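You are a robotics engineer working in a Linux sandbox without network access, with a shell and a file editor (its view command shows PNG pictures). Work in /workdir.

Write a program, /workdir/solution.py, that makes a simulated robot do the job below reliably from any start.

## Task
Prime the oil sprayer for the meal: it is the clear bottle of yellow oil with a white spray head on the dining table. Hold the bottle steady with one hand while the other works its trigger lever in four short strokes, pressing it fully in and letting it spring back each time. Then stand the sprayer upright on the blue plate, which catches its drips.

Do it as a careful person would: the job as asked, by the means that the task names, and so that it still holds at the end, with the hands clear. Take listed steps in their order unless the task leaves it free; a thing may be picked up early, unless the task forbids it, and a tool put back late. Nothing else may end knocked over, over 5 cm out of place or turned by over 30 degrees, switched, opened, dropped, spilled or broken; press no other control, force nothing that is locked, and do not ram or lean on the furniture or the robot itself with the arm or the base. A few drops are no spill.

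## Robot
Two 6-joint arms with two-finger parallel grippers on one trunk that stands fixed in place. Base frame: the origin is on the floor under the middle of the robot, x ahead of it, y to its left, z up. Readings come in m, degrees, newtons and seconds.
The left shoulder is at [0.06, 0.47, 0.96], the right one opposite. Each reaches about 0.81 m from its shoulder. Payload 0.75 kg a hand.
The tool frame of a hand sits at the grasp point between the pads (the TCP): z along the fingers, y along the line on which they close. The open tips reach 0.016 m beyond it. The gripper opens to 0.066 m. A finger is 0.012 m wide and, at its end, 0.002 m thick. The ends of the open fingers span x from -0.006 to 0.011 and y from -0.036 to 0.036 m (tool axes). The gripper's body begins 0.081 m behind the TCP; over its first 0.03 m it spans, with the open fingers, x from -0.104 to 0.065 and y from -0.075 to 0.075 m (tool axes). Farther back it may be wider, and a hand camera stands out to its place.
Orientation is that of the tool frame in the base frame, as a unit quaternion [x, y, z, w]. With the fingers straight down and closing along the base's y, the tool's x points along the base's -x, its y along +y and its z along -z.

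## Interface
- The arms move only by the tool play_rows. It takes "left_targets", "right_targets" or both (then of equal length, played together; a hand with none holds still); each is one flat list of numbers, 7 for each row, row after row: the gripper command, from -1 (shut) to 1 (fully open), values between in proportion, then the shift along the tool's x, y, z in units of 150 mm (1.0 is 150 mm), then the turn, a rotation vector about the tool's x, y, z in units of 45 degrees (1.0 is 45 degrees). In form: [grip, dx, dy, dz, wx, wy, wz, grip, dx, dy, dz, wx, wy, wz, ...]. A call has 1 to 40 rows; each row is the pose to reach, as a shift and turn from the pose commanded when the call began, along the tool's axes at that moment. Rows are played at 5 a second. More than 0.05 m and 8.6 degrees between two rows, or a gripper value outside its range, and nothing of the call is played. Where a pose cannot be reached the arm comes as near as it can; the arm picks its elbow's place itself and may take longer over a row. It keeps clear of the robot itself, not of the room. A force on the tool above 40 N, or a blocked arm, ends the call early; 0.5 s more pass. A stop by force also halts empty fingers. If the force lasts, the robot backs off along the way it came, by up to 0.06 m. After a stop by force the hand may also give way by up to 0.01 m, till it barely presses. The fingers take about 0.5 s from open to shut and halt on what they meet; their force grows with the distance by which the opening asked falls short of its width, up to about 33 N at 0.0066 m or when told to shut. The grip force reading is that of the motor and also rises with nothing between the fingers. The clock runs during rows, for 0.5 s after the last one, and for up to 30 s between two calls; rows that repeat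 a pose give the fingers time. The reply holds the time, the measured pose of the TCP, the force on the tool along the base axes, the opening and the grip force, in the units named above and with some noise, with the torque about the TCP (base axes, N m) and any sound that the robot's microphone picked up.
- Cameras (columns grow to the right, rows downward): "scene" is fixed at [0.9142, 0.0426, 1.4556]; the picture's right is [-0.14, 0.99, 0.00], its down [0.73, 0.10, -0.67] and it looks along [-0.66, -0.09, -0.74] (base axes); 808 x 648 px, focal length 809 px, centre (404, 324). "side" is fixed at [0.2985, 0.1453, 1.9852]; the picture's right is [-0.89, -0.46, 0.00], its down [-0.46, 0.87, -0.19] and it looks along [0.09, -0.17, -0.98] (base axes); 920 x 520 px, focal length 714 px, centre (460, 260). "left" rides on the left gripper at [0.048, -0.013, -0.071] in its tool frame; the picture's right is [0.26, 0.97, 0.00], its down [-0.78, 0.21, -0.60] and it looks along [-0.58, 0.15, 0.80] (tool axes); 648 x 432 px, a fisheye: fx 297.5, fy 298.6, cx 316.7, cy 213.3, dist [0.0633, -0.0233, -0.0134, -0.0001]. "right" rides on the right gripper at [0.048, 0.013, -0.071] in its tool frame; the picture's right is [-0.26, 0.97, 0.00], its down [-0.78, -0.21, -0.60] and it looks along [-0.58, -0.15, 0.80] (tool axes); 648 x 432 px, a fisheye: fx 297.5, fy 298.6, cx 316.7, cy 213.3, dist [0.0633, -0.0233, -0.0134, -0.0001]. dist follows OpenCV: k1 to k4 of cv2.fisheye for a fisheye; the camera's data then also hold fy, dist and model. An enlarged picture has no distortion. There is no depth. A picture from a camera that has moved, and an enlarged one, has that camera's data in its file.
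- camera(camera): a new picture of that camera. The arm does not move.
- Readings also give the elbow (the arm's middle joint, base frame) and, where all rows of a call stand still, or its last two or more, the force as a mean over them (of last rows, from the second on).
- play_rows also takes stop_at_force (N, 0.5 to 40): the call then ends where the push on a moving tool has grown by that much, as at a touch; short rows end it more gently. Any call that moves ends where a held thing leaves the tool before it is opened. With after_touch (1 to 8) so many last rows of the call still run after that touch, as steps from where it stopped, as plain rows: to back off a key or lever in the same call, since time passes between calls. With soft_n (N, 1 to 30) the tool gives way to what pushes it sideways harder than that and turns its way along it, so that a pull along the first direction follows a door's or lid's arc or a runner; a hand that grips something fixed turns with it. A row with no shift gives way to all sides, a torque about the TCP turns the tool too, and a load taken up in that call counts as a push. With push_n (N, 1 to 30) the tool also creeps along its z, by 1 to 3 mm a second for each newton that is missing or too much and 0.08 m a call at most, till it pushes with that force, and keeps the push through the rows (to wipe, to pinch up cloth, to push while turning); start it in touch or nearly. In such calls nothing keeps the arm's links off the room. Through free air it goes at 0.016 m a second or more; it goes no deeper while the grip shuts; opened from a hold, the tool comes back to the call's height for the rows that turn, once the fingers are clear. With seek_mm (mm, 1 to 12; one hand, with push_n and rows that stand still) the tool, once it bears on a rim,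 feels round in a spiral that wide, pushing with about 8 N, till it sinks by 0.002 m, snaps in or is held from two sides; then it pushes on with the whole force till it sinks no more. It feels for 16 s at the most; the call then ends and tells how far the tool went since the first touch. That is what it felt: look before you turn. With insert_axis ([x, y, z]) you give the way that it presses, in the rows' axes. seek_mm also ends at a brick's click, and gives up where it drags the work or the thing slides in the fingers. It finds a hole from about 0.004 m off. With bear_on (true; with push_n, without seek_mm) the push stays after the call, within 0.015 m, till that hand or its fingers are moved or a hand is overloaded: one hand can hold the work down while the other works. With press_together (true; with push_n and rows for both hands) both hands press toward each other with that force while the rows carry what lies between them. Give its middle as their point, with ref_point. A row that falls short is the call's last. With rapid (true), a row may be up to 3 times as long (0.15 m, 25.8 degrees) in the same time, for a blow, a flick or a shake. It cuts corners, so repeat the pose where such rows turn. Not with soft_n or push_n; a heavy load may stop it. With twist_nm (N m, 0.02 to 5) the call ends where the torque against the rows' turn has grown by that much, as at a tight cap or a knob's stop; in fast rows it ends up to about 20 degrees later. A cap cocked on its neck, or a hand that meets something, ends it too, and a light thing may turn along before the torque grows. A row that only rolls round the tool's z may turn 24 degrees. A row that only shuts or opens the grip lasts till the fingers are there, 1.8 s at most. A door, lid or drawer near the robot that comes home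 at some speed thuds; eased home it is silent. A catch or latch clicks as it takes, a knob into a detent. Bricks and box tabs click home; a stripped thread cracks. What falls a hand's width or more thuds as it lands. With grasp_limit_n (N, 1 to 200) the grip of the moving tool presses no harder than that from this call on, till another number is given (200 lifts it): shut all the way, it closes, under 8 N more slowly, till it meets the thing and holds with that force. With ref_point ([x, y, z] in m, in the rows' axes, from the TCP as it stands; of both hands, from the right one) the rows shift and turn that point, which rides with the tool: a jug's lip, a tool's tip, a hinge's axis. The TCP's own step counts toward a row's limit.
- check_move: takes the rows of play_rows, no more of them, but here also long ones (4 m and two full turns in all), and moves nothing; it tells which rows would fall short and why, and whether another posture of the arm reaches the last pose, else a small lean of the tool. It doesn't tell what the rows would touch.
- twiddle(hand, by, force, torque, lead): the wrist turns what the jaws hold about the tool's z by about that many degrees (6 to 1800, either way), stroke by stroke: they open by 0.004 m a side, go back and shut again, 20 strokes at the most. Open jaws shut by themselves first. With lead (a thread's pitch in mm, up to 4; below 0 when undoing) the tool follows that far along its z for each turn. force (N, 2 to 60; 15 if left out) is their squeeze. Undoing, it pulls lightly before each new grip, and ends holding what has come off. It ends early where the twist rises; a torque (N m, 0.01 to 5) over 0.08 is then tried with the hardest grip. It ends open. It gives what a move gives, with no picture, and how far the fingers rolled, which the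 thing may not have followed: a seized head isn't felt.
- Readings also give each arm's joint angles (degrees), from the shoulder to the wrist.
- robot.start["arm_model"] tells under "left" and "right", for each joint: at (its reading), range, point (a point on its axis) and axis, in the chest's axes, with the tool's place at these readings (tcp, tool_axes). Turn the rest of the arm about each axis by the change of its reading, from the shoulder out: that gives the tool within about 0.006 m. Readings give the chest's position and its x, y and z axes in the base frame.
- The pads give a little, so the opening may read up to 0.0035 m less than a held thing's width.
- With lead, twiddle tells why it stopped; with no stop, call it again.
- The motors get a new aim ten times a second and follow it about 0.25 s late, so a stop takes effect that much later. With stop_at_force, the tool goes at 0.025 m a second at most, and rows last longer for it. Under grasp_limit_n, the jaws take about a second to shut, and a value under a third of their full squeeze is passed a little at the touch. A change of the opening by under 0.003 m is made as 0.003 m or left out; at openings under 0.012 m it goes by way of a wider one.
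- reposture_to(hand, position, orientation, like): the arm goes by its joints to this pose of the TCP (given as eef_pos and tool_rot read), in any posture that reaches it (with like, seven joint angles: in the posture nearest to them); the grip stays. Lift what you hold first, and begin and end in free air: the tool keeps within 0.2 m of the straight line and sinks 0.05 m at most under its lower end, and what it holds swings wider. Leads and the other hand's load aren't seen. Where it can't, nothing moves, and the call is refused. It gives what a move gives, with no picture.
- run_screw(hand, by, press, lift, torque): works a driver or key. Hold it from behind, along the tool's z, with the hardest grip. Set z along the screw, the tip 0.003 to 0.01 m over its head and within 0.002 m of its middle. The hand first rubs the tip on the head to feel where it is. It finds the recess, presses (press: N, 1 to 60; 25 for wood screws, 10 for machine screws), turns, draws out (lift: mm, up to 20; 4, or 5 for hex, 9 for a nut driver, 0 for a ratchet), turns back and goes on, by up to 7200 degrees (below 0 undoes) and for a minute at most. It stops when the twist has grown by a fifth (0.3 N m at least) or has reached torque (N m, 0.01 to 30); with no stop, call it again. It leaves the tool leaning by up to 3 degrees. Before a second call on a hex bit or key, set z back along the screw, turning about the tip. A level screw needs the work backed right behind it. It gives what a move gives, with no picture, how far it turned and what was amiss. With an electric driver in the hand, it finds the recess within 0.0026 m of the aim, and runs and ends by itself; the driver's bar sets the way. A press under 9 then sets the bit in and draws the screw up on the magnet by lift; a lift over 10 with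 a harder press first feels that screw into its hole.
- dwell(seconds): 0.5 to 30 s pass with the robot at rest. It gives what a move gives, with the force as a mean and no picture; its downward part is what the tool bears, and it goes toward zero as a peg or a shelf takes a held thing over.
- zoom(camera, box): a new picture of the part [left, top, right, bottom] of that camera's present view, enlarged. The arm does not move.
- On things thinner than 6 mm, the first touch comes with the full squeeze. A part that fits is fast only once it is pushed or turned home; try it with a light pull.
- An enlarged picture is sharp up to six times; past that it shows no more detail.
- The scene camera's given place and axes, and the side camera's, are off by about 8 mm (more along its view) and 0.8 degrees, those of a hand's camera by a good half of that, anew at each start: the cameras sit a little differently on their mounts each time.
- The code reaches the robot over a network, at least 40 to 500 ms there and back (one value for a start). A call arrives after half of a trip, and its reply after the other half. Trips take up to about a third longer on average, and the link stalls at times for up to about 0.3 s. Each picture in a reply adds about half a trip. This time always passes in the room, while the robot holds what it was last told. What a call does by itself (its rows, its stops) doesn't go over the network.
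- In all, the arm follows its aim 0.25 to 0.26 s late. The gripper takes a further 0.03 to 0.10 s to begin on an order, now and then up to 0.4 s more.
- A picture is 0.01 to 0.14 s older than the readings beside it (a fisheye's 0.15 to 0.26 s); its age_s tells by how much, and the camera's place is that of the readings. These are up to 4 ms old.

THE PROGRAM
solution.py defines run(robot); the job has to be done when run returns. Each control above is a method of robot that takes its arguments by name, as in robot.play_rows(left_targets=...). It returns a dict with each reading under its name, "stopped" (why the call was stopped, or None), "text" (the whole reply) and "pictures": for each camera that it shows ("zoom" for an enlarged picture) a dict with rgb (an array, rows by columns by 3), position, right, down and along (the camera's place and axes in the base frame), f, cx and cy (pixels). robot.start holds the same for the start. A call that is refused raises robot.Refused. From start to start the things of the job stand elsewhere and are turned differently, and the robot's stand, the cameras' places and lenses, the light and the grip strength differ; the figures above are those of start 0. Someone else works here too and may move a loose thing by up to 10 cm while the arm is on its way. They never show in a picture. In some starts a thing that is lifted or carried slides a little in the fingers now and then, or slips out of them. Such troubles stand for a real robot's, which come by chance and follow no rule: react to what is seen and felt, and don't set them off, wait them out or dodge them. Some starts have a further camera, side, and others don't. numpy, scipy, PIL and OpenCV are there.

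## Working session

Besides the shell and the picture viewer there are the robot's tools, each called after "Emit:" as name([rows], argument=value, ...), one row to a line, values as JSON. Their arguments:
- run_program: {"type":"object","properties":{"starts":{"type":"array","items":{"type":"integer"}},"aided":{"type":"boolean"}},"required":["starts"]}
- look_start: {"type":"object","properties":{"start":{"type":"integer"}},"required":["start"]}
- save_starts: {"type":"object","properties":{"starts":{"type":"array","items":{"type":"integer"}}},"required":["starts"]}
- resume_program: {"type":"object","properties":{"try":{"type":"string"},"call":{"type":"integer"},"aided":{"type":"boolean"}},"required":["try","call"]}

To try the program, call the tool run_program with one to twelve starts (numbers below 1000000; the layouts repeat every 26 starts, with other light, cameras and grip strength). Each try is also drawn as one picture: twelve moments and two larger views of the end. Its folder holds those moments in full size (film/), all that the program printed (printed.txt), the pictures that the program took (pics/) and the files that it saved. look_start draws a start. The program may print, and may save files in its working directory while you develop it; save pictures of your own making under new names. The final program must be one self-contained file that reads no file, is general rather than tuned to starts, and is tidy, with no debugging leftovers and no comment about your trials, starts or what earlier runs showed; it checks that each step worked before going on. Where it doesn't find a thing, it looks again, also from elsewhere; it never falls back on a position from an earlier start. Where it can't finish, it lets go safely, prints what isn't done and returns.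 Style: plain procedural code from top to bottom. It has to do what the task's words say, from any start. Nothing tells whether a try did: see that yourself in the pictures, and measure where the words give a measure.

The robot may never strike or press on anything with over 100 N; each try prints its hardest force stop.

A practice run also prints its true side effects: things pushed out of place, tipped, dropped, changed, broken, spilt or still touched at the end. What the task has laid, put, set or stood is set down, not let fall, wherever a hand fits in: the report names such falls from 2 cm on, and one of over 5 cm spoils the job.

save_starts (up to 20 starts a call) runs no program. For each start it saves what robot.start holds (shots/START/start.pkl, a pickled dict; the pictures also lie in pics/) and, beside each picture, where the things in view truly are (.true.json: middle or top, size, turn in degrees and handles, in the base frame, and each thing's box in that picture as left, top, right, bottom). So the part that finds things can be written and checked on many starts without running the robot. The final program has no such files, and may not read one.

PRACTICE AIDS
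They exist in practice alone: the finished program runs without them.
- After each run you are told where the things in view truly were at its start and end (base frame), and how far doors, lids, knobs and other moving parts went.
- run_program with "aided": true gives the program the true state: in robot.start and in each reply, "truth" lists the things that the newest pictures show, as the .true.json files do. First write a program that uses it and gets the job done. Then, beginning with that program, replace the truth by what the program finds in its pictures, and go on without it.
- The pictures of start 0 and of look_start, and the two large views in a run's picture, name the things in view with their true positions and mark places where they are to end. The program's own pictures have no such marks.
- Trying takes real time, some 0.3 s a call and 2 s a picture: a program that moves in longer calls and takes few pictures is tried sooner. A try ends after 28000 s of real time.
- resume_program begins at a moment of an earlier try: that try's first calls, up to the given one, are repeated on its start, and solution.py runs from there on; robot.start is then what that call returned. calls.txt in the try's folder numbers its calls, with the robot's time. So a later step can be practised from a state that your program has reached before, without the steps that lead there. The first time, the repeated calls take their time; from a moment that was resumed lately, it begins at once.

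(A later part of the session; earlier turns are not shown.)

```bash
cd /workdir; cat src/10_vision.py
```

```text
# ---------------------------------------------------------------- geometry

def unit(v):
    return v / (np.linalg.norm(v, axis=-1, keepdims=True) + 1e-15)


def turn(axis, degrees):
    return Rotation.from_euler(axis, degrees, degrees=True).as_matrix()


def spin(vector):
    return Rotation.from_rotvec(vector).as_matrix()


def wrap(degrees):
    return (degrees + 180) % 360 - 180


def heading(degrees):
    return np.array([np.cos(np.radians(degrees)), np.sin(np.radians(degrees)), 0.0])


def azimuth(v):
    return np.degrees(np.arctan2(v[1], v[0]))


def grid(*axes):
    return np.stack(np.meshgrid(*axes, indexing="ij"), -1).reshape(-1, len(axes))


def span(half, step):
    count = round(half / step)
    return np.arange(-count, count + 1) * step


def cylinder(radius, low, high, rounding):
    """Points on an upright cylinder with rounded rims."""
    rings = []
    for a in np.radians([0, 22, 45, 68, 90]):
        r, rise = radius - rounding * (1 - np.cos(a)), rounding * (1 - np.sin(a))
        rings += [(r, low + rise), (r, high - rise)]
    return np.array([r * heading(a) + z * UP for r, z in rings for a in range(0, 360, 10)])


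def sprayer_part(name, pressed=0.0):
    """Points on a convex part, in the sprayer's frame: z up from its foot, x along the nozzle."""
    if name == "trigger":
        return PIVOT + ROD @ turn("y", pressed - TRIGGER_SLANT).T
    return PARTS[name]


PARTS = {"oil": cylinder(OIL_RADIUS, *OIL_HEIGHTS, 0.002),
         "head": cylinder(HEAD_RADIUS, *HEAD_HEIGHTS, 0.005),
         "nozzle": grid([0.020, 0.0366], [-0.0105, 0.0105], [0.225, 0.239])}
CUES = {"oil": "yellow", "head": "lab", "nozzle": "lab", "trigger": "lab"}
TABLE_SPOTS = grid(np.arange(0.2, 0.9, 0.006), np.arange(-0.6, 0.55, 0.006), [TABLE])
ROD = cylinder(TRIGGER_RADIUS, -TRIGGER_LENGTH, 0.0, 0.0)[:72]


# ---------------------------------------------------------------- pictures

def colour_gains(rgb):
    """Gains that take out a camera's colour cast, judged by the greys among wood and floor."""
    pixels = rgb[::4, ::4].reshape(-1, 3).astype(float)
    pixels = pixels[(pixels.min(1) > 20) & (pixels.max(1) < 245)]
    warmth = pixels[:, 0] / pixels[:, 2]
    low, high = np.percentile(warmth, [12, 24])
    greys = pixels[(warmth >= low) & (warmth <= high)]
    return np.clip(np.median(greys[:, 1:2] / greys, axis=0) * [0.97, 1, 1.05], 0.7, 1.4)


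def make_view(picture, gains):
    """A picture's camera model together with the colour maps that the fits work on."""
    rgb = cv2.GaussianBlur((picture["rgb"] * gains / 255).astype(np.float32), (0, 0), 0.9)
    red, green, blue = cv2.split(rgb)
    yellow = (np.minimum(red, green) - blue - 0.7 * np.abs(0.9 * red - green)) / (red + 0.04)
    rgb = np.minimum(rgb, 1)
    return {"eye": np.array(picture["position"], float),
            "axes": np.array([picture["right"], picture["down"], picture["along"]], float),
            "focal": np.array([picture["f"], picture.get("fy", picture["f"])]),
            "centre": np.array([picture["cx"], picture["cy"]]),
            "dist": picture["dist"] if picture.get("model") == "fisheye" else None,
            "size": np.array(rgb.shape[1::-1]),
            "rgb": rgb,
            "lab": cv2.cvtColor(rgb, cv2.COLOR_RGB2Lab),
            "yellow": np.clip((yellow - 0.03) / 0.35, 0, 1),
            "deep yellow": np.clip((yellow - 0.28) / 0.15, 0, 1),
            "blue": np.clip(((blue - green) / (blue + 0.04) - 0.14) / 0.1, 0, 1),
            "teal": np.clip(((green - red) / (green + 0.08) - 0.14) / 0.06, 0, 1) * (blue < 1.35 * green),
            "screens": []}


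def project(view, points):
    local = (points - view["eye"]) @ view["axes"].T
    if view["dist"] is None:
        flat = local[..., :2] / np.maximum(local[..., 2:], 1e-3)
    else:
        radius = np.linalg.norm(local[..., :2], axis=-1, keepdims=True) + 1e-12
        angle = np.minimum(np.arctan2(radius, local[..., 2:]), 1.3)
        bent = angle * np.polyval([*view["dist"][::-1], 1], angle ** 2)
        flat = local[..., :2] / radius * bent
    return view["centre"] + view["focal"] * flat


def read(image, pixels):
    """Bilinear samples of an image at an array of pixels."""
    at = [pixels[..., 1], pixels[..., 0]]
    if image.ndim == 2:
        return map_coordinates(image, at, order=1, mode="nearest")
    return np.stack([read(image[..., c], pixels) for c in range(3)], -1)


def in_sight(view, points, border=3):
    """Which points lie inside the picture and not behind the hand's own fingers."""
    pixels = project(view, points)
    seen = ((pixels > border) & (pixels < view["size"] - 1 - border)).all(-1)
    if view["dist"] is not None:
        seen &= np.linalg.norm(pixels - view["centre"], axis=-1) < 305
    rays = unit(points - view["eye"])
    for normals in view["screens"]:
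        seen &= (rays @ normals.T > 0.012).any(-1)
    return seen


def edge_profiles(view, points, outward, reach, cue):
    """Edge strength (0 to 1) at each whole pixel along the outward normals of outline points."""
    pixels = project(view, points)
    normals = unit(project(view, points + 1e-4 * outward) - pixels)
    line = pixels[:, None] + np.arange(-reach - 1, reach + 2)[:, None] * normals[:, None]
    sideways = normals[:, None, ::-1] * [1.5, -1.5]
    values = sum(read(view[cue], line + k * sideways) for k in (-1, 0, 1)) / 3
    drop = values[:, :-2] - values[:, 2:]
    if cue == "yellow":
        strength = np.maximum(drop, 0) / 0.15 * np.clip(2 - 2 * values[:, 2:], 0, 1)
    else:
        strength = np.linalg.norm(drop, axis=-1) / 4.0
    return pixels, normals, strength ** 2 / (1 + strength ** 2), strength


def match_scores(view, points, outward, cue, moved, blur):
    """Summed edge strength for several displaced copies (first axis of moved) of an outline."""
    pixels = project(view, points)
    normals = unit(project(view, points + 1e-4 * outward) - pixels)
    offsets = np.round(((project(view, moved) - pixels) * normals).sum(-1)).astype(int)
    reach = min(np.abs(offsets).max(), 200) + 3
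    edges = gaussian_filter1d(edge_profiles(view, points, outward, reach, cue)[2], blur, axis=1)
    found = edges[np.arange(len(points)), np.clip(offsets + reach, 0, 2 * reach)]
    return (found * in_sight(view, moved)).sum(-1)


def snap(view, outlines, place, values, mean, spread, widths):
    """Adjust values so that the placed outlines lie on the picture's edges.

    outlines(values) lists (name, cue, points, outward) and place(name, points, values) carries
    them into the view's frame; mean and spread hold the values where the picture says little.
    """
    values, spread = np.array(values, float), np.array(spread, float)
    for width in widths:
        targets = []
        for name, cue, points, outward in outlines(values):
            here = place(name, points, values)
            reach = int(2 * width) + 2
            pixels, normals, edges, raw = edge_profiles(
                view, here, place(name, points + outward, values) - here, reach, cue)
            near = np.exp(-0.5 * (np.arange(-reach, reach + 1) / width) ** 2)
            peaks = np.zeros_like(edges)
            peaks[:, 1:-1] = (raw[:, 1:-1] >= raw[:, 2:]) & (raw[:, 1:-1] > raw[:, :-2])
            best = np.clip((peaks * edges * near).argmax(1), 1, 2 * reach - 1)
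            rows = np.arange(len(best))
            before, top, after = raw[rows, best - 1], raw[rows, best], raw[rows, best + 1]
            fine = np.clip((after - before) / np.maximum(2 * (2 * top - before - after), 1e-6), -.5, .5)
            targets.append((name, points, pixels + (best - reach + fine)[:, None] * normals, normals,
                            (peaks * edges)[rows, best] * in_sight(view, here)))
        if not targets:
            return values, {}

        def misses(v):
            return [((project(view, place(name, points, v)) - goal) * normals).sum(-1)
                    for name, points, goal, normals, _ in targets]

        strength = np.concatenate([target[4] for target in targets])
        miss = np.concatenate(misses(values))
        slope = np.stack([(np.concatenate(misses(values + 1e-3 * step)) - miss) * 1e3
                          for step in np.diag(spread)], 1)
        change = np.zeros(len(values))
        for softness in (width, width / 2, width / 3):
            weight = strength / (1 + ((miss + slope @ change) / softness) ** 2) / 4
            change = np.linalg.solve(slope.T @ (slope * weight[:, None]) + np.eye(len(values)),
                                     (mean - values) / spread - slope.T @ (weight * miss))
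        values = values + change * spread
    return values, {target[0]: float(np.mean(target[4] * (np.abs(miss) < 1.5)))
                    for target, miss in zip(targets, misses(values))}


# ---------------------------------------------------------------- the hand cameras

def finger_edges(opening, eye):
    """For each finger, the three edges that outline it to the hand camera, with outward normals."""
    fingers = []
    for side in (-1, 1):
        corners = (FINGER + [0, opening / 2, 0]) * [1, side, 1]
        edges = []
        for a, b in ((corners[0], corners[1]), (corners[1], corners[2]), (corners[3], corners[4])):
            normal = unit(np.cross(a - eye, b - eye))
            edges.append((a, b, normal * np.sign(normal @ (eye - corners.mean(0)))))
        fingers.append(edges)
    return fingers


def calibrate_mount(view, tcp, tool, opening):
    """Where a hand camera truly sits in its tool frame, from the outline of the open fingers."""
    eye, axes = (view["eye"] - tcp) @ tool, view["axes"] @ tool
    view = dict(view, eye=eye, axes=axes)
    edges = sum(finger_edges(opening, eye), [])
    along = [np.linspace(0.1, 0.9, 4 + int(300 * np.linalg.norm(b - a))) for a, b, _ in edges]
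    points = np.array([a + t * (b - a) for (a, b, _), ts in zip(edges, along) for t in ts])
    outward = np.array([normal for (_, _, normal), ts in zip(edges, along) for _ in ts])
    shifts = grid(*[span(0.012, 0.0012)] * 3)
    scores = match_scores(view, points, outward, "lab", points + shifts[:, None], 1.5)
    values, quality = snap(view, lambda v: [("fingers", "lab", points, outward)],
                           lambda _, p, v: eye + (p - eye) @ spin(v[3:]).T + v[:3],
                           [*shifts[scores.argmax()], 0, 0, 0], np.zeros(6),
                           [0.004] * 3 + [0.006] * 3, [4, 3, 2, 2])
    twist = spin(values[3:])
    return {"eye": eye - values[:3] @ twist, "axes": axes @ twist, "quality": quality["fingers"]}


def mounted(view, mount, tcp, tool, opening):
    """A hand camera's view, placed by its calibrated mount in the frame of that arm's readings."""
    screens = [np.array([tool @ normal for _, _, normal in edges])
               for edges in finger_edges(opening, mount["eye"])]
    return dict(view, eye=tcp + tool @ mount["eye"], axes=mount["axes"] @ tool.T, screens=screens)


# ---------------------------------------------------------------- finding the sprayer

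def outline(cloud, eye, count):
    """Evenly spaced points on the outline of a convex cloud seen from eye, with outward normals."""
    rays = cloud - eye
    forward = unit(rays.mean(0))
    across = np.linalg.svd(forward[None])[2][1:]
    flat = rays @ across.T / (rays @ forward)[:, None]
    hull = cv2.convexHull(flat.astype(np.float32) * 1000, returnPoints=False).ravel()
    hull = np.append(hull, hull[0])
    arc = np.append(0, np.cumsum(np.linalg.norm(np.diff(flat[hull], axis=0), axis=1)))
    at = (np.arange(count) + 0.5) / count * arc[-1]
    points = np.stack([np.interp(at, arc, cloud[hull, k]) for k in range(3)], 1)
    normals = unit(np.cross(np.diff(cloud[hull], axis=0)[np.searchsorted(arc, at) - 1], points - eye))
    return points, normals * np.sign(normals @ -forward)[:, None]


def part_outline(name, eye, pressed=0.0):
    """The outline of a part that the head leaves visible, all in the sprayer's frame."""
    count = {"oil": 90, "head": 70, "nozzle": 20, "trigger": 44}[name]
    points, outward = outline(sprayer_part(name, pressed), eye, count)
    if name == "head":
        return points, outward
    path = points[:, None] + unit(eye - points)[:, None] * np.arange(0, 0.2, 0.004)[:, None]
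    covered = (np.hypot(path[..., 0], path[..., 1]) < HEAD_RADIUS + 0.001) \
        & (path[..., 2] > 0.135) & (path[..., 2] < 0.239)
    free = ~covered.any(1)
    return points[free], outward[free]


def placed_outline(view, pose, name):
    points, outward = part_outline(name, (view["eye"] - pose["foot"]) @ pose["axes"], pose["pressed"])
    return pose["foot"] + points @ pose["axes"].T, outward @ pose["axes"].T


def upright(foot, nozzle=0.0):
    return {"foot": np.array(foot, float), "axes": turn("z", nozzle), "pressed": 0.0}


def refine_sprayer(view, pose, names, spread, widths):
    """Snap the named parts to the picture. spread: position (m), lean, nozzle, trigger (degrees)."""
    middle = 0.09 * UP

    def posed(v):
        axes = pose["axes"] @ spin([v[3], v[4], 0]) @ turn("z", v[5])
        return dict(pose, foot=pose["foot"] + (pose["axes"] - axes) @ middle + v[:3], axes=axes,
                    pressed=pose["pressed"] + v[6])

    def outlines(v):
        now = posed(v)
        found = []
        for name in names:
            points, outward = part_outline(name, (view["eye"] - now["foot"]) @ now["axes"], now["pressed"])
            seen = in_sight(view, now["foot"] + points @ now["axes"].T)
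            points, outward = points[seen], outward[seen]
            if name == "trigger":
                back = turn("y", now["pressed"])
                points, outward = PIVOT + (points - PIVOT) @ back, outward @ back
            if len(points) > 3:
                found.append((name, CUES[name], points, outward))
        return found

    def place(name, points, v):
        now = posed(v)
        if name == "trigger":
            points = PIVOT + (points - PIVOT) @ turn("y", now["pressed"]).T
        return now["foot"] + points @ now["axes"].T

    position, lean, nozzle, trigger = spread
    values, quality = snap(view, outlines, place, np.zeros(7), np.zeros(7),
                           [position] * 3 + [np.radians(lean)] * 2 + [nozzle, trigger], widths)
    return dict(posed(values), quality=quality)


def sight_shifts(view, pose, reach, steps):
    """A grid of shifts of up to reach, finer across the line of sight than along it."""
    forward = unit(pose["foot"] + 0.1 * pose["axes"][:, 2] - view["eye"])
    across = unit(np.cross(pose["axes"][:, 2], forward))
    fine, coarse = span(reach, reach / steps), span(reach, 2 * reach / steps)
    return grid(fine, fine, coarse) @ np.array([across, np.cross(forward, across), forward])


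def silhouettes(view, feet, axes, radius, low, high):
    """For many poses of a cylinder at once: pixels on its outline, their outward normals and which are in sight."""
    height = ((view["eye"] - feet) * axes).sum(1, keepdims=True)
    radial = view["eye"] - feet - height * axes
    graze = np.arccos(np.minimum(radius / np.linalg.norm(radial, axis=1, keepdims=True), 1))
    part, level = np.linspace(0, 1, 7)[:-1], np.zeros(6)
    angles = np.hstack([graze + level, graze + part * (2 * np.pi * (height > high) - 2 * graze),
                        level - graze, part * (2 * graze - 2 * np.pi * (height < low)) - graze])[..., None]
    heights = low + (high - low) * np.hstack([part, level + 1, 1 - part, level])[:, None]
    toward = unit(radial)[:, None]
    corners = feet[:, None] + heights * axes[:, None] \
        + radius * (np.cos(angles) * toward + np.sin(angles) * np.cross(axes[:, None], toward))
    pixels = project(view, corners)
    sides = np.roll(pixels, -1, 1) - pixels
    return pixels + sides / 2, unit(sides[..., ::-1] * [-1, 1]), in_sight(view, (corners + np.roll(corners, -1, 1)) / 2)


def oriented_edges(view):
    """Maps of edge strength, one for each of eight directions across the edge. Clutter scores near zero."""
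    if "edges" not in view:
        dx, dy = (cv2.Sobel(view["lab"], cv2.CV_32F, *order) / 16 for order in ((1, 0), (0, 1)))
        power = np.array([((dx * np.cos(a) + dy * np.sin(a)) ** 2).sum(-1) for a in np.arange(8) * np.pi / 8], np.float32)
        power = power / (1 + power) * (power / (power.max(0) + 1e-6)) ** 4
        view["edges"] = power - 0.7 * power.mean(0)
    return view["edges"]


def pose_scores(view, feet, axes, blur):
    """How well many poses agree with a picture, seen with a blur: yellow in the oil's outline, edges along the head's."""
    def at(pixels):
        return tuple(np.clip(np.round(pixels).astype(int), 0, view["size"] - 1).T[::-1].swapaxes(1, 2))

    def mean(values, seen):
        return (values * seen).sum(1) / (seen.sum(1) + 4)

    yellow = cv2.GaussianBlur(view["yellow"], (0, 0), blur / 2)
    pixels, normals, seen = silhouettes(view, feet, axes, OIL_RADIUS, *OIL_HEIGHTS)
    inside, outside = (yellow[at(pixels + side * (1 + blur) * normals)] for side in (-1, 1))
    edges = np.tanh(np.array([cv2.GaussianBlur(edge, (0, 0), blur) for edge in oriented_edges(view)]) * blur)

    def edge_score(pixels, normals, seen):
        direction = np.round(np.arctan2(normals[..., 1], normals[..., 0]) * 8 / np.pi).astype(int) % 8
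        return mean(edges[(direction, *at(pixels))], seen)

    return mean(1.3 * inside - outside, seen) + 0.6 * edge_score(pixels, normals, seen) \
        + edge_score(*silhouettes(view, feet, axes, HEAD_RADIUS, *HEAD_HEIGHTS))


def outline_scores(view, pose, names, displace, blur):
    """Edge strength under the named parts' outlines, for each of the copies that displace makes of them."""
    scores = 0
    for name in names:
        points, outward = (array[::2] for array in placed_outline(view, pose, name))
        if len(points):
            scores = scores + match_scores(view, points, outward, CUES[name], displace(points), blur)
    return scores


def align_edges(view, pose, names, reach):
    """Shift a pose, by up to reach, to where the named parts' outlines meet the most edges."""
    shifts = sight_shifts(view, pose, reach, 14)
    step = reach / 14 * view["focal"][0] / np.linalg.norm(pose["foot"] + 0.15 * UP - view["eye"])
    scores = outline_scores(view, pose, names, lambda points: points + shifts[:, None], max(1.5, step / 2))
    return dict(pose, foot=pose["foot"] + shifts[np.argmax(scores - np.linalg.norm(shifts, axis=1) / reach)])


def merit(pose):
    return sum(pose["quality"].values())


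def fit_sprayer(view, pose, reach, lean):
    """The bottle's axis in one picture, from a pose that may be off by reach (one for each of its axes, or for all) and lean.

    A swarm of poses is thinned out and resampled ever more finely; its best members are snapped to the edges.
    """
    random = np.random.default_rng(0)
    middle = pose["foot"] + GRASP_HEIGHT * pose["axes"][:, 2]
    ranges = np.append(np.broadcast_to(reach, 3), np.radians([lean, lean]))
    pixel = np.linalg.norm(middle - view["eye"]) / view["focal"][0]
    swarm = random.uniform(-1, 1, (5000, 5))
    for spread in (0.16, 0.11, 0.07, 0.045, 0.03, 0.02):
        leans = spin((swarm * ranges)[:, 3:] @ pose["axes"].T[:2])
        axes = leans @ pose["axes"][:, 2]
        feet = middle + (swarm * ranges)[:, :3] @ pose["axes"].T - GRASP_HEIGHT * axes
        blur = np.clip(0.8 * spread * np.max(reach) / pixel, 1.5, 12)
        order = np.argsort(0.02 * (swarm ** 2).sum(1) - pose_scores(view, feet, axes, blur))
        swarm = np.repeat(swarm[order[:120]], 12, 0) + random.normal(0, spread, (1440, 5)) * [1, 1, 1, 1.5, 1.5]
    starts = [pose] + [dict(pose, foot=feet[k], axes=leans[k] @ pose["axes"]) for k in order[[0, 15]]]
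    fits = [refine_sprayer(view, start, ["oil", "head"], (0.01, 4, 1, 1), [4, 3, 2, 2]) for start in starts]
    for fit in fits:
        fit["quality"]["match"] = pose_scores(view, fit["foot"][None], fit["axes"].T[2:], 2.0)[0]
    return max(fits, key=merit)


def nozzle_scores(view, pose):
    """How well the picture supports each of NOZZLE_ANGLES as the nozzle's azimuth."""
    face = pose["foot"] + np.linspace(0.18, 0.23, 8)[:, None] * pose["axes"][:, 2]
    white = np.median(read(view["lab"], project(view, face)), axis=0)
    blur = max(1.0, 0.001 * view["focal"][0] / np.linalg.norm(face[0] - view["eye"]))
    reach = int(3 * blur)
    near = np.exp(-0.5 * (np.arange(-reach, reach + 1) / (1.5 * blur)) ** 2)
    scores = np.zeros(len(NOZZLE_ANGLES))
    for k, angle in enumerate(NOZZLE_ANGLES):
        turned = dict(pose, axes=pose["axes"] @ turn("z", angle - azimuth(pose["axes"][:, 0])))
        for name in ("nozzle", "trigger"):
            points, outward = placed_outline(view, turned, name)
            seen = in_sight(view, points)
            points, outward = points[seen], outward[seen]
            if len(points):
                edges = (edge_profiles(view, points, outward, reach, "lab")[2] * near).max(1)
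                colour = read(view["lab"], project(view, points - 0.003 * outward)) - white
                alike = np.exp(-0.5 * ((colour / [25, 8, 10]) ** 2).sum(1))
                scores[k] += (edges * alike - 0.3).sum()
    return scores


def convincing(pose):
    oil, head = (pose["quality"].get(name, 0) for name in ("oil", "head"))
    return oil > 0.4 and head > 0.25 and oil + head > 0.85


def share(view, image, spots, sideways, heights, nearer=0.0):
    """For each spot on the table, the mean of an image over a panel that stands there facing the camera."""
    across = unit(np.cross(UP, spots - view["eye"]))
    panel = grid(sideways, heights)
    points = (spots + nearer * np.cross(UP, across))[:, None] + panel[:, :1] * across[:, None] + panel[:, 1:] * UP
    seen = in_sight(view, points)
    return (read(image, project(view, points)) * seen).sum(1) / np.maximum(seen.sum(1), len(panel) / 2)


def search_sprayer(view, level):
    """The best fit among the spots on a level that look like yellow oil under a white head, or None."""
    oil, lab = view["deep yellow"], view["lab"]
    tint = np.hypot(lab[..., 1], lab[..., 2]) / (lab[..., 0] + 1)
    white = np.clip((lab[..., 0] - 35) / 25, 0, 1) * np.clip((0.42 - tint) / 0.15, 0, 1)
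    spots = TABLE_SPOTS + (level - TABLE) * UP
    spots = spots[share(view, oil, spots, [0], [0.02, 0.07]) > 0.3]
    body = share(view, oil, spots, [-0.02, 0, 0.02], [0.01, 0.04, 0.07, 0.09])
    beside = share(view, oil, spots, [-0.035, 0.035], [0.02, 0.05, 0.08]) \
        + 0.5 * share(view, oil, spots, [-0.015, 0.015], [0.135, 0.15])
    head = share(view, white, spots, [-0.015, 0, 0.015], [0.18, 0.205, 0.23])
    scores = (body - 0.8 * beside) * (0.3 + 0.7 * head)
    fits = []
    while len(fits) < 4 and scores.max(initial=0) > 0.3:
        spot = spots[scores.argmax()]
        fits.append(fit_sprayer(view, upright(spot), 0.025, 7))
        scores[np.linalg.norm(spots - spot, axis=1) < 0.05] = 0
    fits = [fit for fit in fits if convincing(fit) and abs(fit["foot"][2] - level) < 0.06]
    return max(fits, key=merit, default=None)


# ---------------------------------------------------------------- finding the plate and the obstacles

def search_plate(view):
    """The middle of the blue plate, at the table's height, and a score from 0 to 1."""
    def ring(spots, radii):
        points = spots[:, None] + [r * heading(a) + PLATE_RIM * UP for r in radii for a in range(0, 360, 15)]
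        seen = in_sight(view, points)
        return (read(view["blue"], project(view, points)) * seen).sum(1) \
            / np.maximum(seen.sum(1), 0.6 * seen.shape[1])

    spots = TABLE_SPOTS[::7]
    middle = spots[(ring(spots, [0.04, 0.08]) - ring(spots, [0.125])).argmax()]
    spots = middle + grid(span(0.036, 0.002), span(0.036, 0.002), [0])
    scores = ring(spots, PLATE_RADIUS - np.array([0.004, 0.018, 0.028])) \
        - ring(spots, PLATE_RADIUS + np.array([0.004, 0.01, 0.02]))
    return spots[scores.argmax()], scores.max()


def search_obstacles(view, foot):
    """Spots where a mug, a jug or the like, as wide as OBSTACLE_RADIUS, seems to stand."""
    spots = TABLE_SPOTS[np.linalg.norm((TABLE_SPOTS - foot)[:, :2], axis=1) > 0.095][::2]
    glaze = np.maximum(view["deep yellow"], view["teal"])
    return spots[share(view, glaze, spots, [-0.022, 0, 0.022], [0.02, 0.045, 0.07], 0.033) > 0.8]
```

```bash
cd /workdir; cat src/20_motion.py src/30_plan.py
```

```text
# ---------------------------------------------------------------- the arms

def aim(direction, pitch):
    """Tool axes for fingers that point along an azimuth, pitch degrees below level, camera underneath."""
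    return turn("z", direction) @ turn("y", 90 + pitch)


def forward(hand, joints):
    """Tool pose for the angles of base, shoulder, elbow and the three wrist joints."""
    base, shoulder, elbow, twist, bend, roll = joints
    upper = turn("z", base) @ turn("y", shoulder)
    fore = upper @ turn("y", elbow)
    tool = fore @ turn("ZYZ", [twist, bend, roll])
    return SHOULDER[hand] + upper @ UPPER_ARM + FOREARM * fore[:, 2] + HAND * tool[:, 2], tool


def inverse(hand, tcp, tool):
    """Joint angles for a tool pose, with the elbow up and the wrist bent upward, as work at the table needs."""
    wrist = tcp - HAND * tool[:, 2] - SHOULDER[hand]
    stretch, upper = np.linalg.norm(wrist), np.linalg.norm(UPPER_ARM)
    slope = np.degrees(np.arccos(wrist[2] / stretch))

    def corner(near, far):
        return np.degrees(np.arccos(np.clip((near ** 2 + stretch ** 2 - far ** 2) / (2 * near * stretch), -1, 1)))

    shoulder = slope - corner(upper, FOREARM) - np.degrees(np.arcsin(UPPER_ARM[0] / upper))
    fore = slope + corner(FOREARM, upper)
    rest = (turn("z", azimuth(wrist)) @ turn("y", fore)).T @ tool
    return np.array([azimuth(wrist), shoulder, fore - shoulder, azimuth(-rest[:, 2]),
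                     -np.degrees(np.arccos(np.clip(rest[2, 2], -1, 1))), azimuth(rest[2] * [1, -1, 0])])


def raised(hand, pose):
    """Joint angles that have the wrist as at a pose, but high above everything on the table."""
    return np.append(inverse(hand, pose[0] + CLEARANCE * UP, pose[1])[:3], inverse(hand, *pose)[3:])


def call(job, name, **arguments):
    reply = getattr(job.robot, name)(**arguments)
    if "left_eef_pos" in reply:
        job.readings = reply
    return reply


def pose_of(job, hand):
    return (np.array(job.readings[hand + "_eef_pos"]),
            Rotation.from_quat(job.readings[hand + "_tool_rot"]).as_matrix())


def joints_of(job, hand):
    return inverse(hand, *pose_of(job, hand))


def rotation_vector(matrix):
    return Rotation.from_matrix(matrix).as_rotvec()


def pose_error(job, hand, goal):
    """The shift and the turn (rotation vector) that would take a hand to a goal pose."""
    tcp, tool = pose_of(job, hand)
    return np.array([goal[0] - tcp, rotation_vector(goal[1] @ tool.T)])


def push_lead(hand, joints, force, offset=(0, 0, 0)):
    """How far each joint must be led, in degrees, for the tool to exert a force at an offset along its axes."""
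    places = [tcp + tool @ offset for tcp, tool in
              (forward(hand, joints + np.degrees(step)) for step in 1e-4 * np.eye(7, 6))]
    return GIVE * ((places[:6] - places[6]) @ force) / 1e-4


def sag(job, hand, joints):
    """The lead with which an arm stays at these joint angles under its own weight and its load."""
    return SAG + job.trim[hand] + push_lead(hand, joints, WEIGHT * UP * (hand == job.holder))


def travel(job, hand, joints, halvings=2):
    """Swing an arm through free air to the given joint angles, in shorter legs if one is refused."""
    lead = SAG + np.clip(SLACK_GAIN * (joints - joints_of(job, hand)), -SLACK, SLACK)
    tcp, tool = forward(hand, joints + lead)
    try:
        reply = call(job, "reposture_to", hand=hand, position=tcp.tolist(),
                     orientation=Rotation.from_matrix(tool).as_quat().tolist(),
                     like=np.insert(joints * MIRROR[hand], 2, 0).tolist())
    except job.robot.Refused as refusal:
        if not halvings:
            raise Trouble(f"the {hand} arm finds no way: {refusal}") from refusal
        halfway = (np.delete(job.readings[hand + "_joint angles"], 2) * MIRROR[hand] + joints) / 2
        for leg in (halfway, joints):
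            travel(job, hand, leg, halvings - 1)
        return
    job.lead[hand], job.trim[hand] = lead, np.zeros(6)
    if reply["stopped"]:
        raise Trouble(f"the {hand} arm was stopped on its way: {reply['stopped']}")


def descend(job, hand, pose):
    """Take a hand from up high to a pose near the table, coming down from straight above."""
    travel(job, hand, raised(hand, pose))
    job.low[hand] = True
    travel(job, hand, inverse(hand, *pose))


def play(job, aims, **options):
    """Take arms through lists of joint aims, the first of which is the one that they have now."""
    targets = {}
    for hand, (start, *rest) in aims.items():
        origin, axes = forward(hand, start)
        poses = (forward(hand, joints) for joints in rest)
        steps = [np.append((tcp - origin) @ axes, rotation_vector(axes.T @ tool)) for tcp, tool in poses]
        targets[hand + "_targets"] = np.insert(steps / ROW_UNITS, 0, job.grip[hand], 1).ravel().tolist()
    stopped = call(job, "play_rows", **targets, **options)["stopped"]
    for hand in aims:
        joints = joints_of(job, hand)
        balance = sag(job, hand, joints)
        job.lead[hand] = balance + np.clip(aims[hand][-1] - joints - balance, -SLACK, SLACK) * (not stopped)
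    return stopped


def drive(job, hand, goal, speed, **options):
    """Play one straight move and return why it was stopped, if it was.

    Friction leaves every joint some slack: each is led by that much the way it has to go, and let go at the end.
    """
    (tcp, tool), (shift, twist) = pose_of(job, hand), pose_error(job, hand, goal)
    rows = int(np.clip(np.ceil(5 * (np.linalg.norm(shift) + 0.3 * np.linalg.norm(twist)) / speed), 2, 36))
    joints = joints_of(job, hand)
    aims = [joints + job.lead[hand]]
    slack = job.lead[hand] - sag(job, hand, joints)
    for phase in np.linspace(0, 1, rows + 1)[1:]:
        part = phase - 0.1 * np.sin(2 * np.pi * phase)
        before, joints = joints, inverse(hand, tcp + part * shift, spin(part * twist) @ tool)
        slack = np.clip(slack + SLACK_GAIN * (joints - before), -SLACK, SLACK)
        aims.append(joints + sag(job, hand, joints) + slack)
    return play(job, {hand: aims + [aims[-1]] * 3 + [aims[-1] - slack]}, **options)


def move(job, hand, goal, speed, tolerance):
    """Move in a straight line and correct until the readings show the hand at its goal.

    What shoulder and elbow fall short by is put down to gravity and kept as a trim for the moves that follow.
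    """
    for _ in range(5):
        if np.linalg.norm(pose_error(job, hand, goal) * [[1], [0.1]], axis=1).max() < tolerance:
            return
        stopped = drive(job, hand, goal, speed)
        if stopped:
            raise Trouble(f"a move of the {hand} hand was stopped: {stopped}")
        shortfall = (inverse(hand, *goal) - joints_of(job, hand)) * (SAG != 0)
        job.trim[hand] = np.clip(job.trim[hand] + 0.6 * shortfall, -1.5, 1.5)
    if np.linalg.norm(pose_error(job, hand, goal)[0]) > tolerance + 0.006:
        raise Trouble(f"the {hand} hand does not get to its goal")


def set_grip(job, hand, grip):
    job.grip[hand] = grip
    call(job, "play_rows", **{hand + "_targets": [grip, 0, 0, 0, 0, 0, 0] * 4})


# ---------------------------------------------------------------- planning

def hold_pose(foot, direction, standoff=0.0):
    """The tool pose for a grasp round the glass from the side, or for a place short of it."""
    return foot + GRASP_HEIGHT * UP - standoff * heading(direction), aim(direction, GRASP_PITCH)


def backed_off(pose, rise):
    """The pose from which a hand takes its first look, before it goes in to a working pose."""
    direction = azimuth(pose[1][:, 2])
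    return pose[0] + rise * UP - LOOK_DISTANCE * heading(direction), aim(direction, LOOK_PITCH)


def press_pose(sprayer, side, gap, standoff=0.0):
    """The tool pose that lays the side of the fingers across the trigger, gap from the bottle's axis.

    side is 1 if the nozzle points to the left of the holding hand and -1 if to its right.
    """
    return (sprayer["foot"] + sprayer["axes"] @ [gap, side * (PRESS_OVERLAP - standoff), PRESS_HEIGHT],
            sprayer["axes"] @ turn("y", PRESS_ROLL) @ aim(side * (90 + FINGER_WEDGE), PRESS_PITCH))


def strain(hand, pose):
    """A cost that grows as an arm nears its limits and is infinite beyond them."""
    stretch = np.linalg.norm(pose[0] - HAND * pose[1][:, 2] - SHOULDER[hand])
    _, shoulder, _, twist, bend, _ = inverse(hand, *pose)
    excess = np.array([(stretch - 0.51) / 0.07, (0.3 - stretch) / 0.1, (shoulder - 50) / 13,
                       (abs(twist) - 115) / 35, (-bend - 70) / 30])
    return np.inf if excess.max() > 1 else (np.maximum(excess, 0) ** 2).sum()


def hold_cost(scene, hand, foot, direction, standoff=0.0):
    """The cost of holding the bottle at a spot, with room for the hand to come and go by standoff."""
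    trail = foot - np.arange(0.04, 0.13 + standoff, 0.02)[:, None] * heading(direction)
    room = np.linalg.norm((scene.obstacles[:, None] - trail)[..., :2], axis=2).min(initial=1) - OBSTACLE_RADIUS
    if room < 0.03 or trail[-1, 0] < PLATFORM_FRONT + 0.02:
        return np.inf
    far_out = strain(hand, backed_off(hold_pose(foot, direction), 0.02)) if standoff else 0
    return max(strain(hand, hold_pose(foot, direction)), far_out) + 2 * (max(0.08 - room, 0) / 0.04) ** 2


def grasp_costs(scene, hand, foot):
    return np.array([hold_cost(scene, hand, foot, direction, 0.1) for direction in DIRECTIONS])


def way_clear(scene, hand, start, end):
    """Whether the held bottle can go straight from one (foot, direction) to another."""
    return all(np.isfinite(hold_cost(scene, hand, start[0] + part * (end[0] - start[0]),
                                     start[1] + part * (end[1] - start[1])))
               for part in np.linspace(0.15, 0.85, 6))


def leverage(foot, nozzle):
    """The longer of the lever arms that a push on the trigger has about the arms' base joints."""
    return max(abs(np.cross(foot - shoulder, heading(nozzle))[2]) for shoulder in SHOULDER.values())


def corridor(scene):
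    """Spots on the free stretch of table between the plate and the place where the sprayer was found."""
    way = (scene.home - scene.plate) * [1, 1, 0]
    return [scene.plate + away * unit(way) for away in np.arange(PLATE_RADIUS + 0.055, np.linalg.norm(way) + 0.02, 0.03)]


def choose_station(scene, hand, skew):
    """The cheapest (cost, foot, direction) at which one hand holds the bottle for the other to press.

    skew is the angle from the holding hand's direction to the nozzle.
    """
    stations = []
    for foot in (scene.plate, *corridor(scene)):
        away = np.linalg.norm(foot - scene.plate)
        for direction in -SIDE[hand] * np.arange(50, 131, 2.5):
            pressing = press_pose(upright(foot + HOVER * UP, direction + skew), np.sign(skew), READY_GAP)
            cost = hold_cost(scene, hand, foot, direction) + (0.5 + 2 * away) * (away > 0) \
                + (max(leverage(foot, direction + skew) - 0.44, 0) / 0.04) ** 2 \
                + max(strain(OTHER[hand], pose) for pose in (pressing, backed_off(pressing, -0.03)))
            stations.append((cost, foot, direction))
    return min(stations, key=lambda station: station[0])


def choose_placing(scene, hand, direction):
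    """The cheapest (cost, foot, direction) with which a hand that points in a direction stands the bottle on the plate."""
    costs = grasp_costs(scene, hand, scene.plate) + np.abs(DIRECTIONS - direction) / 100
    return costs.min(), scene.plate, DIRECTIONS[costs.argmin()]


def plan_grasp(scene, primed):
    """The next grasp: the one that finishes the job or, failing that, one that stands the bottle handier.

    To be primed, the bottle has to be held with its trigger to one side of the hand.
    """
    nozzles = np.arange(0, 360, 5)
    spots = [scene.foot, *corridor(scene)[::2]]
    costs = {hand: np.array([grasp_costs(scene, hand, spot) for spot in spots]) for hand in SIDE}
    finishing = np.full((len(spots), len(nozzles)), np.inf)
    options = []
    for hand in SIDE:
        placing = choose_placing(scene, hand, -90 * SIDE[hand])
        for skew in (90, -90):
            cost, foot, direction = placing if primed else choose_station(scene, hand, skew)
            askew = wrap(nozzles[:, None] - DIRECTIONS - skew) * (not primed)
            total = cost + placing[0] + costs[hand][:, None] + np.where(np.abs(askew) > 7, np.inf, (askew / 8) ** 2)
            finishing = np.minimum(finishing, total.min(2))
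            options += [(value, hand, DIRECTIONS[k], foot, direction, True)
                        for k, value in enumerate(total[0, round(scene.nozzle / 5) % len(nozzles)]) if value < np.inf]
    detour = 2 * REGRASP_COST + np.abs(wrap(nozzles[:, None] - nozzles)) / 30
    finishing = np.minimum(finishing, (finishing[:, None] + detour).min(2))
    turns = DIRECTIONS - DIRECTIONS[:, None]
    for hand in SIDE:
        for spot, leaving, remaining in zip(spots, costs[hand], finishing):
            total = REGRASP_COST + costs[hand][0][:, None] + leaving + np.abs(turns) / 200 \
                + maximum_filter1d(remaining, 5, mode="wrap")[(round(scene.nozzle / 5) + turns // 5) % len(nozzles)]
            options += [(total[i, k], hand, DIRECTIONS[i], spot, DIRECTIONS[k], False)
                        for i, k in np.argwhere(total < np.inf)]
    for cost, hand, grasp, foot, direction, final in sorted(options, key=lambda option: option[0]):
        if way_clear(scene, hand, (scene.foot, grasp), (foot, direction)):
            return SimpleNamespace(hand=hand, grasp=grasp, foot=foot, direction=direction, final=final, cost=cost)
    raise Trouble("no hand can take the sprayer where it stands")
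```

```bash
cd /workdir; cat src/40_job.py
```

```text
# ---------------------------------------------------------------- surveying the table

def look(job, camera):
    view = make_view(call(job, "camera", camera=camera)["pictures"][camera], job.gains[camera])
    if camera not in SIDE:
        return view
    return mounted(view, job.mounts[camera], *pose_of(job, camera), job.readings[camera + "_opening"])


def park(job, hand, lookout):
    joints = lookout * MIRROR[hand]
    if np.linalg.norm(pose_error(job, hand, forward(hand, joints))) > 0.05:
        travel(job, hand, joints)


def slide_to_level(view, foot, level):
    """Where a bottle's foot is, given its height: one picture tells little of its distance."""
    ray = foot + 0.1 * UP - view["eye"]
    return foot + ray * (level - foot[2]) / ray[2]


def survey(job):
    """Find the sprayer, its nozzle, the plate and the obstacles, looking from more places if need be.

    Returns None if the sprayer or the plate is not in sight.
    """
    free = [hand for hand in ("right", "left") if hand != job.holder]
    level = held_foot(job)[2] if job.holder else TABLE
    sightings = []
    for lookout in LOOKOUTS:
        for hand in free:
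            park(job, hand, lookout)
        for view in (look(job, camera) for camera in ("scene", *free)):
            fit = search_sprayer(view, level)
            if fit:
                sightings.append((view, fit))
        if not sightings:
            continue
        foot = slide_to_level(sightings[0][0], sightings[0][1]["foot"], level)
        views = [dict(view, eye=view["eye"] + foot - slide_to_level(view, fit["foot"], level))
                 for view, fit in sightings]
        plate, certainty = next((found for found in map(search_plate, views) if found[1] > 0.55), (None, 0))
        scores = sum(nozzle_scores(view, fit) for view, fit in sightings)
        nozzle = NOZZLE_ANGLES[scores.argmax()]
        lead = scores.max() - scores[np.abs(wrap(NOZZLE_ANGLES - nozzle)) > 30].max()
        if certainty and (lead > 2 or job.holder or job.strokes == STROKES or lookout is LOOKOUTS[-1]):
            foot = on_table(foot)
            return SimpleNamespace(foot=foot, nozzle=nozzle, plate=plate, axis=sightings[0][1]["axes"][:, 2],
                                   home=job.scene.home if job.scene else foot,
                                   obstacles=np.concatenate([search_obstacles(view, foot) for view in views]))
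    return None


# ---------------------------------------------------------------- holding the bottle

def on_table(point):
    return np.append(point[:2], TABLE)


def direction_of(job, hand):
    return azimuth(pose_of(job, hand)[1][:, 2])


def held_sprayer(job):
    """The pose of the held bottle by the holding arm's readings."""
    tcp, tool = pose_of(job, job.holder)
    return {"foot": tcp + tool @ job.held["foot"], "axes": tool @ job.held["axes"], "pressed": 0.0}


def held_foot(job):
    """Where the held bottle's foot is in the survey's frame."""
    return held_sprayer(job)["foot"] - job.shift


def held_skew(job):
    """The angle from the holding hand's direction to the nozzle."""
    return wrap(azimuth(held_sprayer(job)["axes"][:, 0]) - direction_of(job, job.holder))


def remember_hold(job, sprayer):
    tcp, tool = pose_of(job, job.holder)
    job.held = {"foot": (sprayer["foot"] - tcp) @ tool, "axes": tool.T @ sprayer["axes"]}


def measure_hold(job, turned=False):
    """See how the bottle sits in the hand, its nozzle too if it may have turned; returns the view."""
    view = look(job, job.holder)
    sprayer = refine_sprayer(view, held_sprayer(job), ["oil", "head"], (0.003, 3, 1, 1), [8, 5, 3, 2])
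    if merit(sprayer) < 0.85 * job.clarity:
        sprayer = max(sprayer, fit_sprayer(view, held_sprayer(job), 0.03), key=merit)
    if not convincing(sprayer) or job.readings[job.holder + "_opening"] < HEAD_RADIUS:
        raise Trouble("the bottle is not between the fingers")
    job.clarity = merit(sprayer)
    if turned:
        angle = NOZZLE_ANGLES[nozzle_scores(view, sprayer).argmax()]
        sprayer["axes"] = sprayer["axes"] @ turn("z", angle - azimuth(sprayer["axes"][:, 0]))
        sprayer = refine_sprayer(view, sprayer, ["oil", "head", "nozzle", "trigger"], (0.003, 1, 5, 0.01), [4, 3, 2])
    remember_hold(job, sprayer)
    return view


def grip_is_firm(job):
    """Whether the bottle still sits where the fingers closed on it."""
    axis = job.held["axes"][:, 2]
    return (np.linalg.norm(job.held["foot"] + GRASP_HEIGHT * axis) < 0.012
            and axis @ aim(0, GRASP_PITCH)[2] > np.cos(np.radians(12))
            and abs(job.readings[job.holder + "_opening"] - HELD_OPENING) < 0.005)


def grasp(job, hand, direction):
    """Close a hand round the glass, steering by its own camera. The open fingers clear it by 3 mm."""
    sprayer = upright(job.scene.foot, job.scene.nozzle)
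    descend(job, hand, backed_off(hold_pose(sprayer["foot"], direction), 0.02))
    standoff = LOOK_DISTANCE
    for _ in range(10):
        sprayer = fit_sprayer(look(job, hand), sprayer, 0.008 + 2.6 * standoff ** 2)
        if not convincing(sprayer):
            raise Trouble("the sprayer is not where it was")
        lean = spin(np.cross(UP, sprayer["axes"][:, 2]))
        place, attitude = hold_pose(np.zeros(3), direction, standoff)
        offset = pose_error(job, hand, (sprayer["foot"] + lean @ place, attitude))[0] @ attitude
        if standoff > 0.05 or (np.abs(offset) < [0.005, 0.0015 if standoff else 0.004, 0.005]).all():
            if not standoff:
                break
            standoff = next(nearer for nearer in (0.08, 0.033, 0.0) if nearer < standoff)
        place, attitude = hold_pose(np.zeros(3), direction, standoff)
        goal = sprayer["foot"] + lean @ place, lean @ attitude
        drive(job, hand, goal, 0.04 + standoff / 2)
        move(job, hand, goal, 0.04, 0.004)
    else:
        raise Trouble("the fingers do not get round the bottle")
    set_grip(job, hand, -1)
    job.holder, job.clarity = hand, np.inf
    job.shift = sprayer["foot"] - job.scene.foot
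    job.plumb = sprayer["axes"][:, 2] @ turn("z", direction)
    remember_hold(job, sprayer)
    measure_hold(job, turned=True)
    if not grip_is_firm(job):
        raise Trouble("the bottle sits badly between the fingers")


def carry_pose(job, foot, direction):
    """The tool pose that has the held bottle upright, with its foot at a place of the survey's frame."""
    attitude = aim(direction, GRASP_PITCH)
    attitude = spin(np.cross(attitude @ job.held["axes"][:, 2], turn("z", direction) @ job.plumb)) @ attitude
    return foot + job.shift - attitude @ job.held["foot"], attitude


def can_stand(job):
    """Whether there is level ground under the held bottle, and not the rim of the plate."""
    return not 0.03 < np.linalg.norm(on_table(held_foot(job)) - job.scene.plate) < PLATE_RADIUS + 0.04


def carry(job, foot, direction):
    """Lift the bottle and take it over a spot in short legs, checking the hold after each."""
    hand = job.holder
    start, facing = on_table(held_foot(job)), direction_of(job, hand)
    legs = int(np.ceil(max(np.linalg.norm(foot - start) / LEG, abs(direction - facing) / 30, 1)))
    for part in np.linspace(0, 1, legs + 1):
        for _ in range(3):
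            waypoint = start + part * (foot - start) + HOVER * UP
            move(job, hand, carry_pose(job, waypoint, facing + part * (direction - facing)), 0.06, 0.005)
            measure_hold(job)
            if not grip_is_firm(job) and can_stand(job):
                raise Trouble("the bottle has slid in the fingers")
            if held_foot(job)[2] > TABLE + HOVER - 0.01:
                break
        else:
            raise Trouble("the bottle does not stay up")


def bring(job, choose, tolerance):
    """Carry the bottle to the place that choose names, and look whether the plate is still as far from it as thought."""
    for _ in range(4):
        cost, foot, direction = choose()
        if not np.isfinite(cost):
            raise Trouble("the holding hand does not reach the place where the bottle has to go")
        carry(job, foot, direction)
        seen = survey(job)
        if not seen:
            return
        expected, job.scene.plate = job.scene.plate, on_table(held_foot(job)) + seen.plate - seen.foot
        if np.linalg.norm(job.scene.plate - expected) < tolerance:
            return


def bring_over_plate(job):
    bring(job, lambda: choose_placing(job.scene, job.holder, direction_of(job, job.holder)), 0.012)


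def set_down(job):
    """Lower the bottle until something bears it, and take the pressure off again."""
    hand = job.holder
    tcp, tool = pose_of(job, hand)
    for _ in range(8):
        depth = np.clip(held_foot(job)[2] - TABLE, 0.012, 0.04)
        goal = np.append(tcp[:2], pose_of(job, hand)[0][2] - depth), tool
        if drive(job, hand, goal, 0.02) or pose_error(job, hand, goal)[0, 2] < -0.006:
            break
    else:
        raise Trouble("the bottle finds nothing to stand on")
    job.holder = None
    joints = joints_of(job, hand)
    play(job, {hand: np.linspace(joints + job.lead[hand], joints + sag(job, hand, joints), 3)})
    set_grip(job, hand, 1)


def withdraw(job, hand):
    """Draw an empty hand back along its fingers, raise it clear of the table and open it."""
    tcp, tool = pose_of(job, hand)
    back = tcp - 0.09 * heading(direction_of(job, hand)), tool
    drive(job, hand, back, 0.05)
    travel(job, hand, raised(hand, back))
    job.low[hand] = False
    if job.grip[hand] < 1:
        set_grip(job, hand, 1)


def let_go(job):
    """Stand the bottle on level ground, if it is held, and take both hands away from the table."""
    holder = job.holder
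    for hand in SIDE:
        if job.low[hand] and hand != holder:
            withdraw(job, hand)
    if not holder:
        return
    if not can_stand(job):
        with suppress(Trouble):
            bring_over_plate(job)
    if job.readings[holder + "_opening"] > HEAD_RADIUS:
        set_down(job)
    else:
        job.holder = None
        set_grip(job, holder, 1)
    withdraw(job, holder)


# ---------------------------------------------------------------- working the trigger

def trigger_angle(job):
    """How far the trigger is pressed, in degrees, as the holding hand's camera sees it."""
    view = measure_hold(job)
    sprayer = refine_sprayer(view, held_sprayer(job), ["oil", "head", "nozzle"], (0.002, 1, 3, 0.01), [4, 3, 2])
    remember_hold(job, sprayer)
    angles = np.arange(-4, 24, 0.25)
    scores = []
    for angle in angles:
        points, outward = placed_outline(view, dict(sprayer, pressed=angle), "trigger")
        edges = edge_profiles(view, points, outward, 2, "lab")[2]
        scores.append((edges @ [0.1, 0.25, 0.3, 0.25, 0.1] * in_sight(view, points)).sum())
    return angles[np.argmax(scores)]


def trigger_tip(sprayer):
    return sprayer["foot"] + sprayer["axes"] @ [0.05, 0, PRESS_HEIGHT]


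def approach_trigger(job, hand, side):
    """Find the trigger with the free hand's camera and close its fingers; returns the pose to press from."""
    sprayer = upright(held_foot(job), azimuth(held_sprayer(job)["axes"][:, 0]))
    descend(job, hand, backed_off(press_pose(sprayer, side, READY_GAP), -0.03))
    sprayer = fit_sprayer(look(job, hand), sprayer, 0.06)
    if not convincing(sprayer):
        raise Trouble("the free hand does not see the held sprayer")
    parts = ["head", "nozzle", "trigger"]
    for standoff, reach in ((0.12, 0.015), (0.08, 0.008)):
        move(job, hand, press_pose(sprayer, side, READY_GAP, standoff), 0.08, 0.004)
        view = look(job, hand)
        near = refine_sprayer(view, align_edges(view, sprayer, parts, reach), parts, (0.004, 1, 3, 0.01), [4, 3, 2, 2])
        if near["quality"].get("trigger", 0) < 0.3:
            raise Trouble("the free hand does not see the trigger")
        # The head alone tells the trigger's bearing well, but its distance worse than the whole bottle did.
        change, sight = trigger_tip(near) - trigger_tip(sprayer), unit(trigger_tip(near) - view["eye"])
        sprayer["foot"] = sprayer["foot"] + change - 0.75 * (change @ sight) * sight
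    set_grip(job, hand, -1)
    return press_pose(sprayer, side, READY_GAP)


def stroke(job, hand, side):
    """Press the trigger, harder if need be, until it is fully in, and let it spring back.

    The pressing hand swings about its wrist while both arms brace against the force.
    """
    holder, (tcp, tool) = job.holder, pose_of(job, hand)
    outward, _, axis = held_sprayer(job)["axes"].T
    joints = {name: joints_of(job, name) for name in SIDE}
    brace = {hand: push_lead(hand, joints[hand], -outward),
             holder: push_lead(holder, joints[holder], outward, trigger_tip(job.held))}
    now = rest = {name: joints[name] + job.lead[name] for name in SIDE}
    try:
        while True:
            swung = spin(side * (0.022 + 0.0006 * job.push) / HAND * axis) @ tool
            aims = {name: rest[name] + job.push * brace[name] for name in SIDE}
            aims[hand] += inverse(hand, tcp + HAND * (swung - tool)[:, 2], swung) - joints[hand]
            stopped = play(job, {name: np.linspace(now[name], aims[name], 5) for name in SIDE})
            now = {name: joints_of(job, name) + job.lead[name] for name in SIDE} if stopped else aims
            angle = trigger_angle(job)
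            if angle > TRIGGER_IN:
                job.strokes += 1
                return
            if stopped or job.push >= HARDEST_PUSH or not grip_is_firm(job) or (angle < TRIGGER_OUT and job.push > 12):
                job.push = LIGHTEST_PUSH
                raise Trouble("the trigger does not go fully in")
            job.push = min(job.push + np.clip(0.03 * job.push * (20 - angle), 2, 4.5), HARDEST_PUSH)
    finally:
        play(job, {name: np.linspace(now[name], rest[name], 5) for name in SIDE})


def prime(job):
    """Work the trigger until the sprayer has had all its strokes."""
    hand, side = OTHER[job.holder], np.sign(held_skew(job))
    place, attitude = approach_trigger(job, hand, side)
    place -= trigger_tip(held_sprayer(job))
    while True:
        if trigger_angle(job) > TRIGGER_OUT:
            raise Trouble("the trigger has not sprung back")
        if job.strokes == STROKES:
            break
        if not grip_is_firm(job):
            raise Trouble("the bottle has slid in the fingers")
        move(job, hand, (place + trigger_tip(held_sprayer(job)), attitude), 0.08, 0.003)
        stroke(job, hand, side)
    withdraw(job, hand)


# ---------------------------------------------------------------- the job

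def begin(robot):
    job = SimpleNamespace(robot=robot, readings=robot.start, scene=None, strokes=0, push=LIGHTEST_PUSH, holder=None,
                          grip=dict.fromkeys(SIDE, 1), low=dict.fromkeys(SIDE, False),
                          lead=dict.fromkeys(SIDE, np.zeros(6)), trim=dict.fromkeys(SIDE, np.zeros(6)))
    pictures = robot.start["pictures"]
    job.gains = {camera: colour_gains(pictures[camera]["rgb"]) for camera in ("scene", *SIDE)}
    job.mounts = {hand: calibrate_mount(make_view(pictures[hand], job.gains[hand]), *pose_of(job, hand),
                                        robot.start[hand + "_opening"]) for hand in SIDE}
    return job


def handle_sprayer(job):
    """Take the sprayer and finish the job with it, or else bring it where it stands handier for the next grasp."""
    plan = plan_grasp(job.scene, job.strokes == STROKES)
    grasp(job, plan.hand, plan.grasp)
    if not plan.final:
        bring(job, lambda: (0, plan.foot, plan.direction), np.inf)
        return
    if job.strokes < STROKES:
        skew = held_skew(job)
        if abs(abs(skew) - 90) > GREATEST_SKEW:
            raise Trouble("the trigger does not point to the side of the holding hand")
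        bring(job, lambda: choose_station(job.scene, plan.hand, skew), 0.025)
        prime(job)
    bring_over_plate(job)


def stands_on_plate(scene):
    return np.linalg.norm(scene.foot - scene.plate) < 0.04 and scene.axis[2] > np.cos(np.radians(8))


def run(robot):
    job = begin(robot)
    for attempt in range(ATTEMPTS + 1):
        try:
            let_go(job)
            scene = survey(job) or survey(job)
            if scene and job.strokes == STROKES and stands_on_plate(scene):
                print("The sprayer is primed and stands on the blue plate.")
                return
            if not scene or attempt >= ATTEMPTS - 1:
                break
            job.scene = scene
            handle_sprayer(job)
        except (Trouble, robot.Refused) as trouble:
            print(f"Starting again: {trouble}")
    print(f"Not done: {STROKES - job.strokes} of {STROKES} strokes are missing, "
          "and the sprayer is not seen standing on the blue plate.")
```

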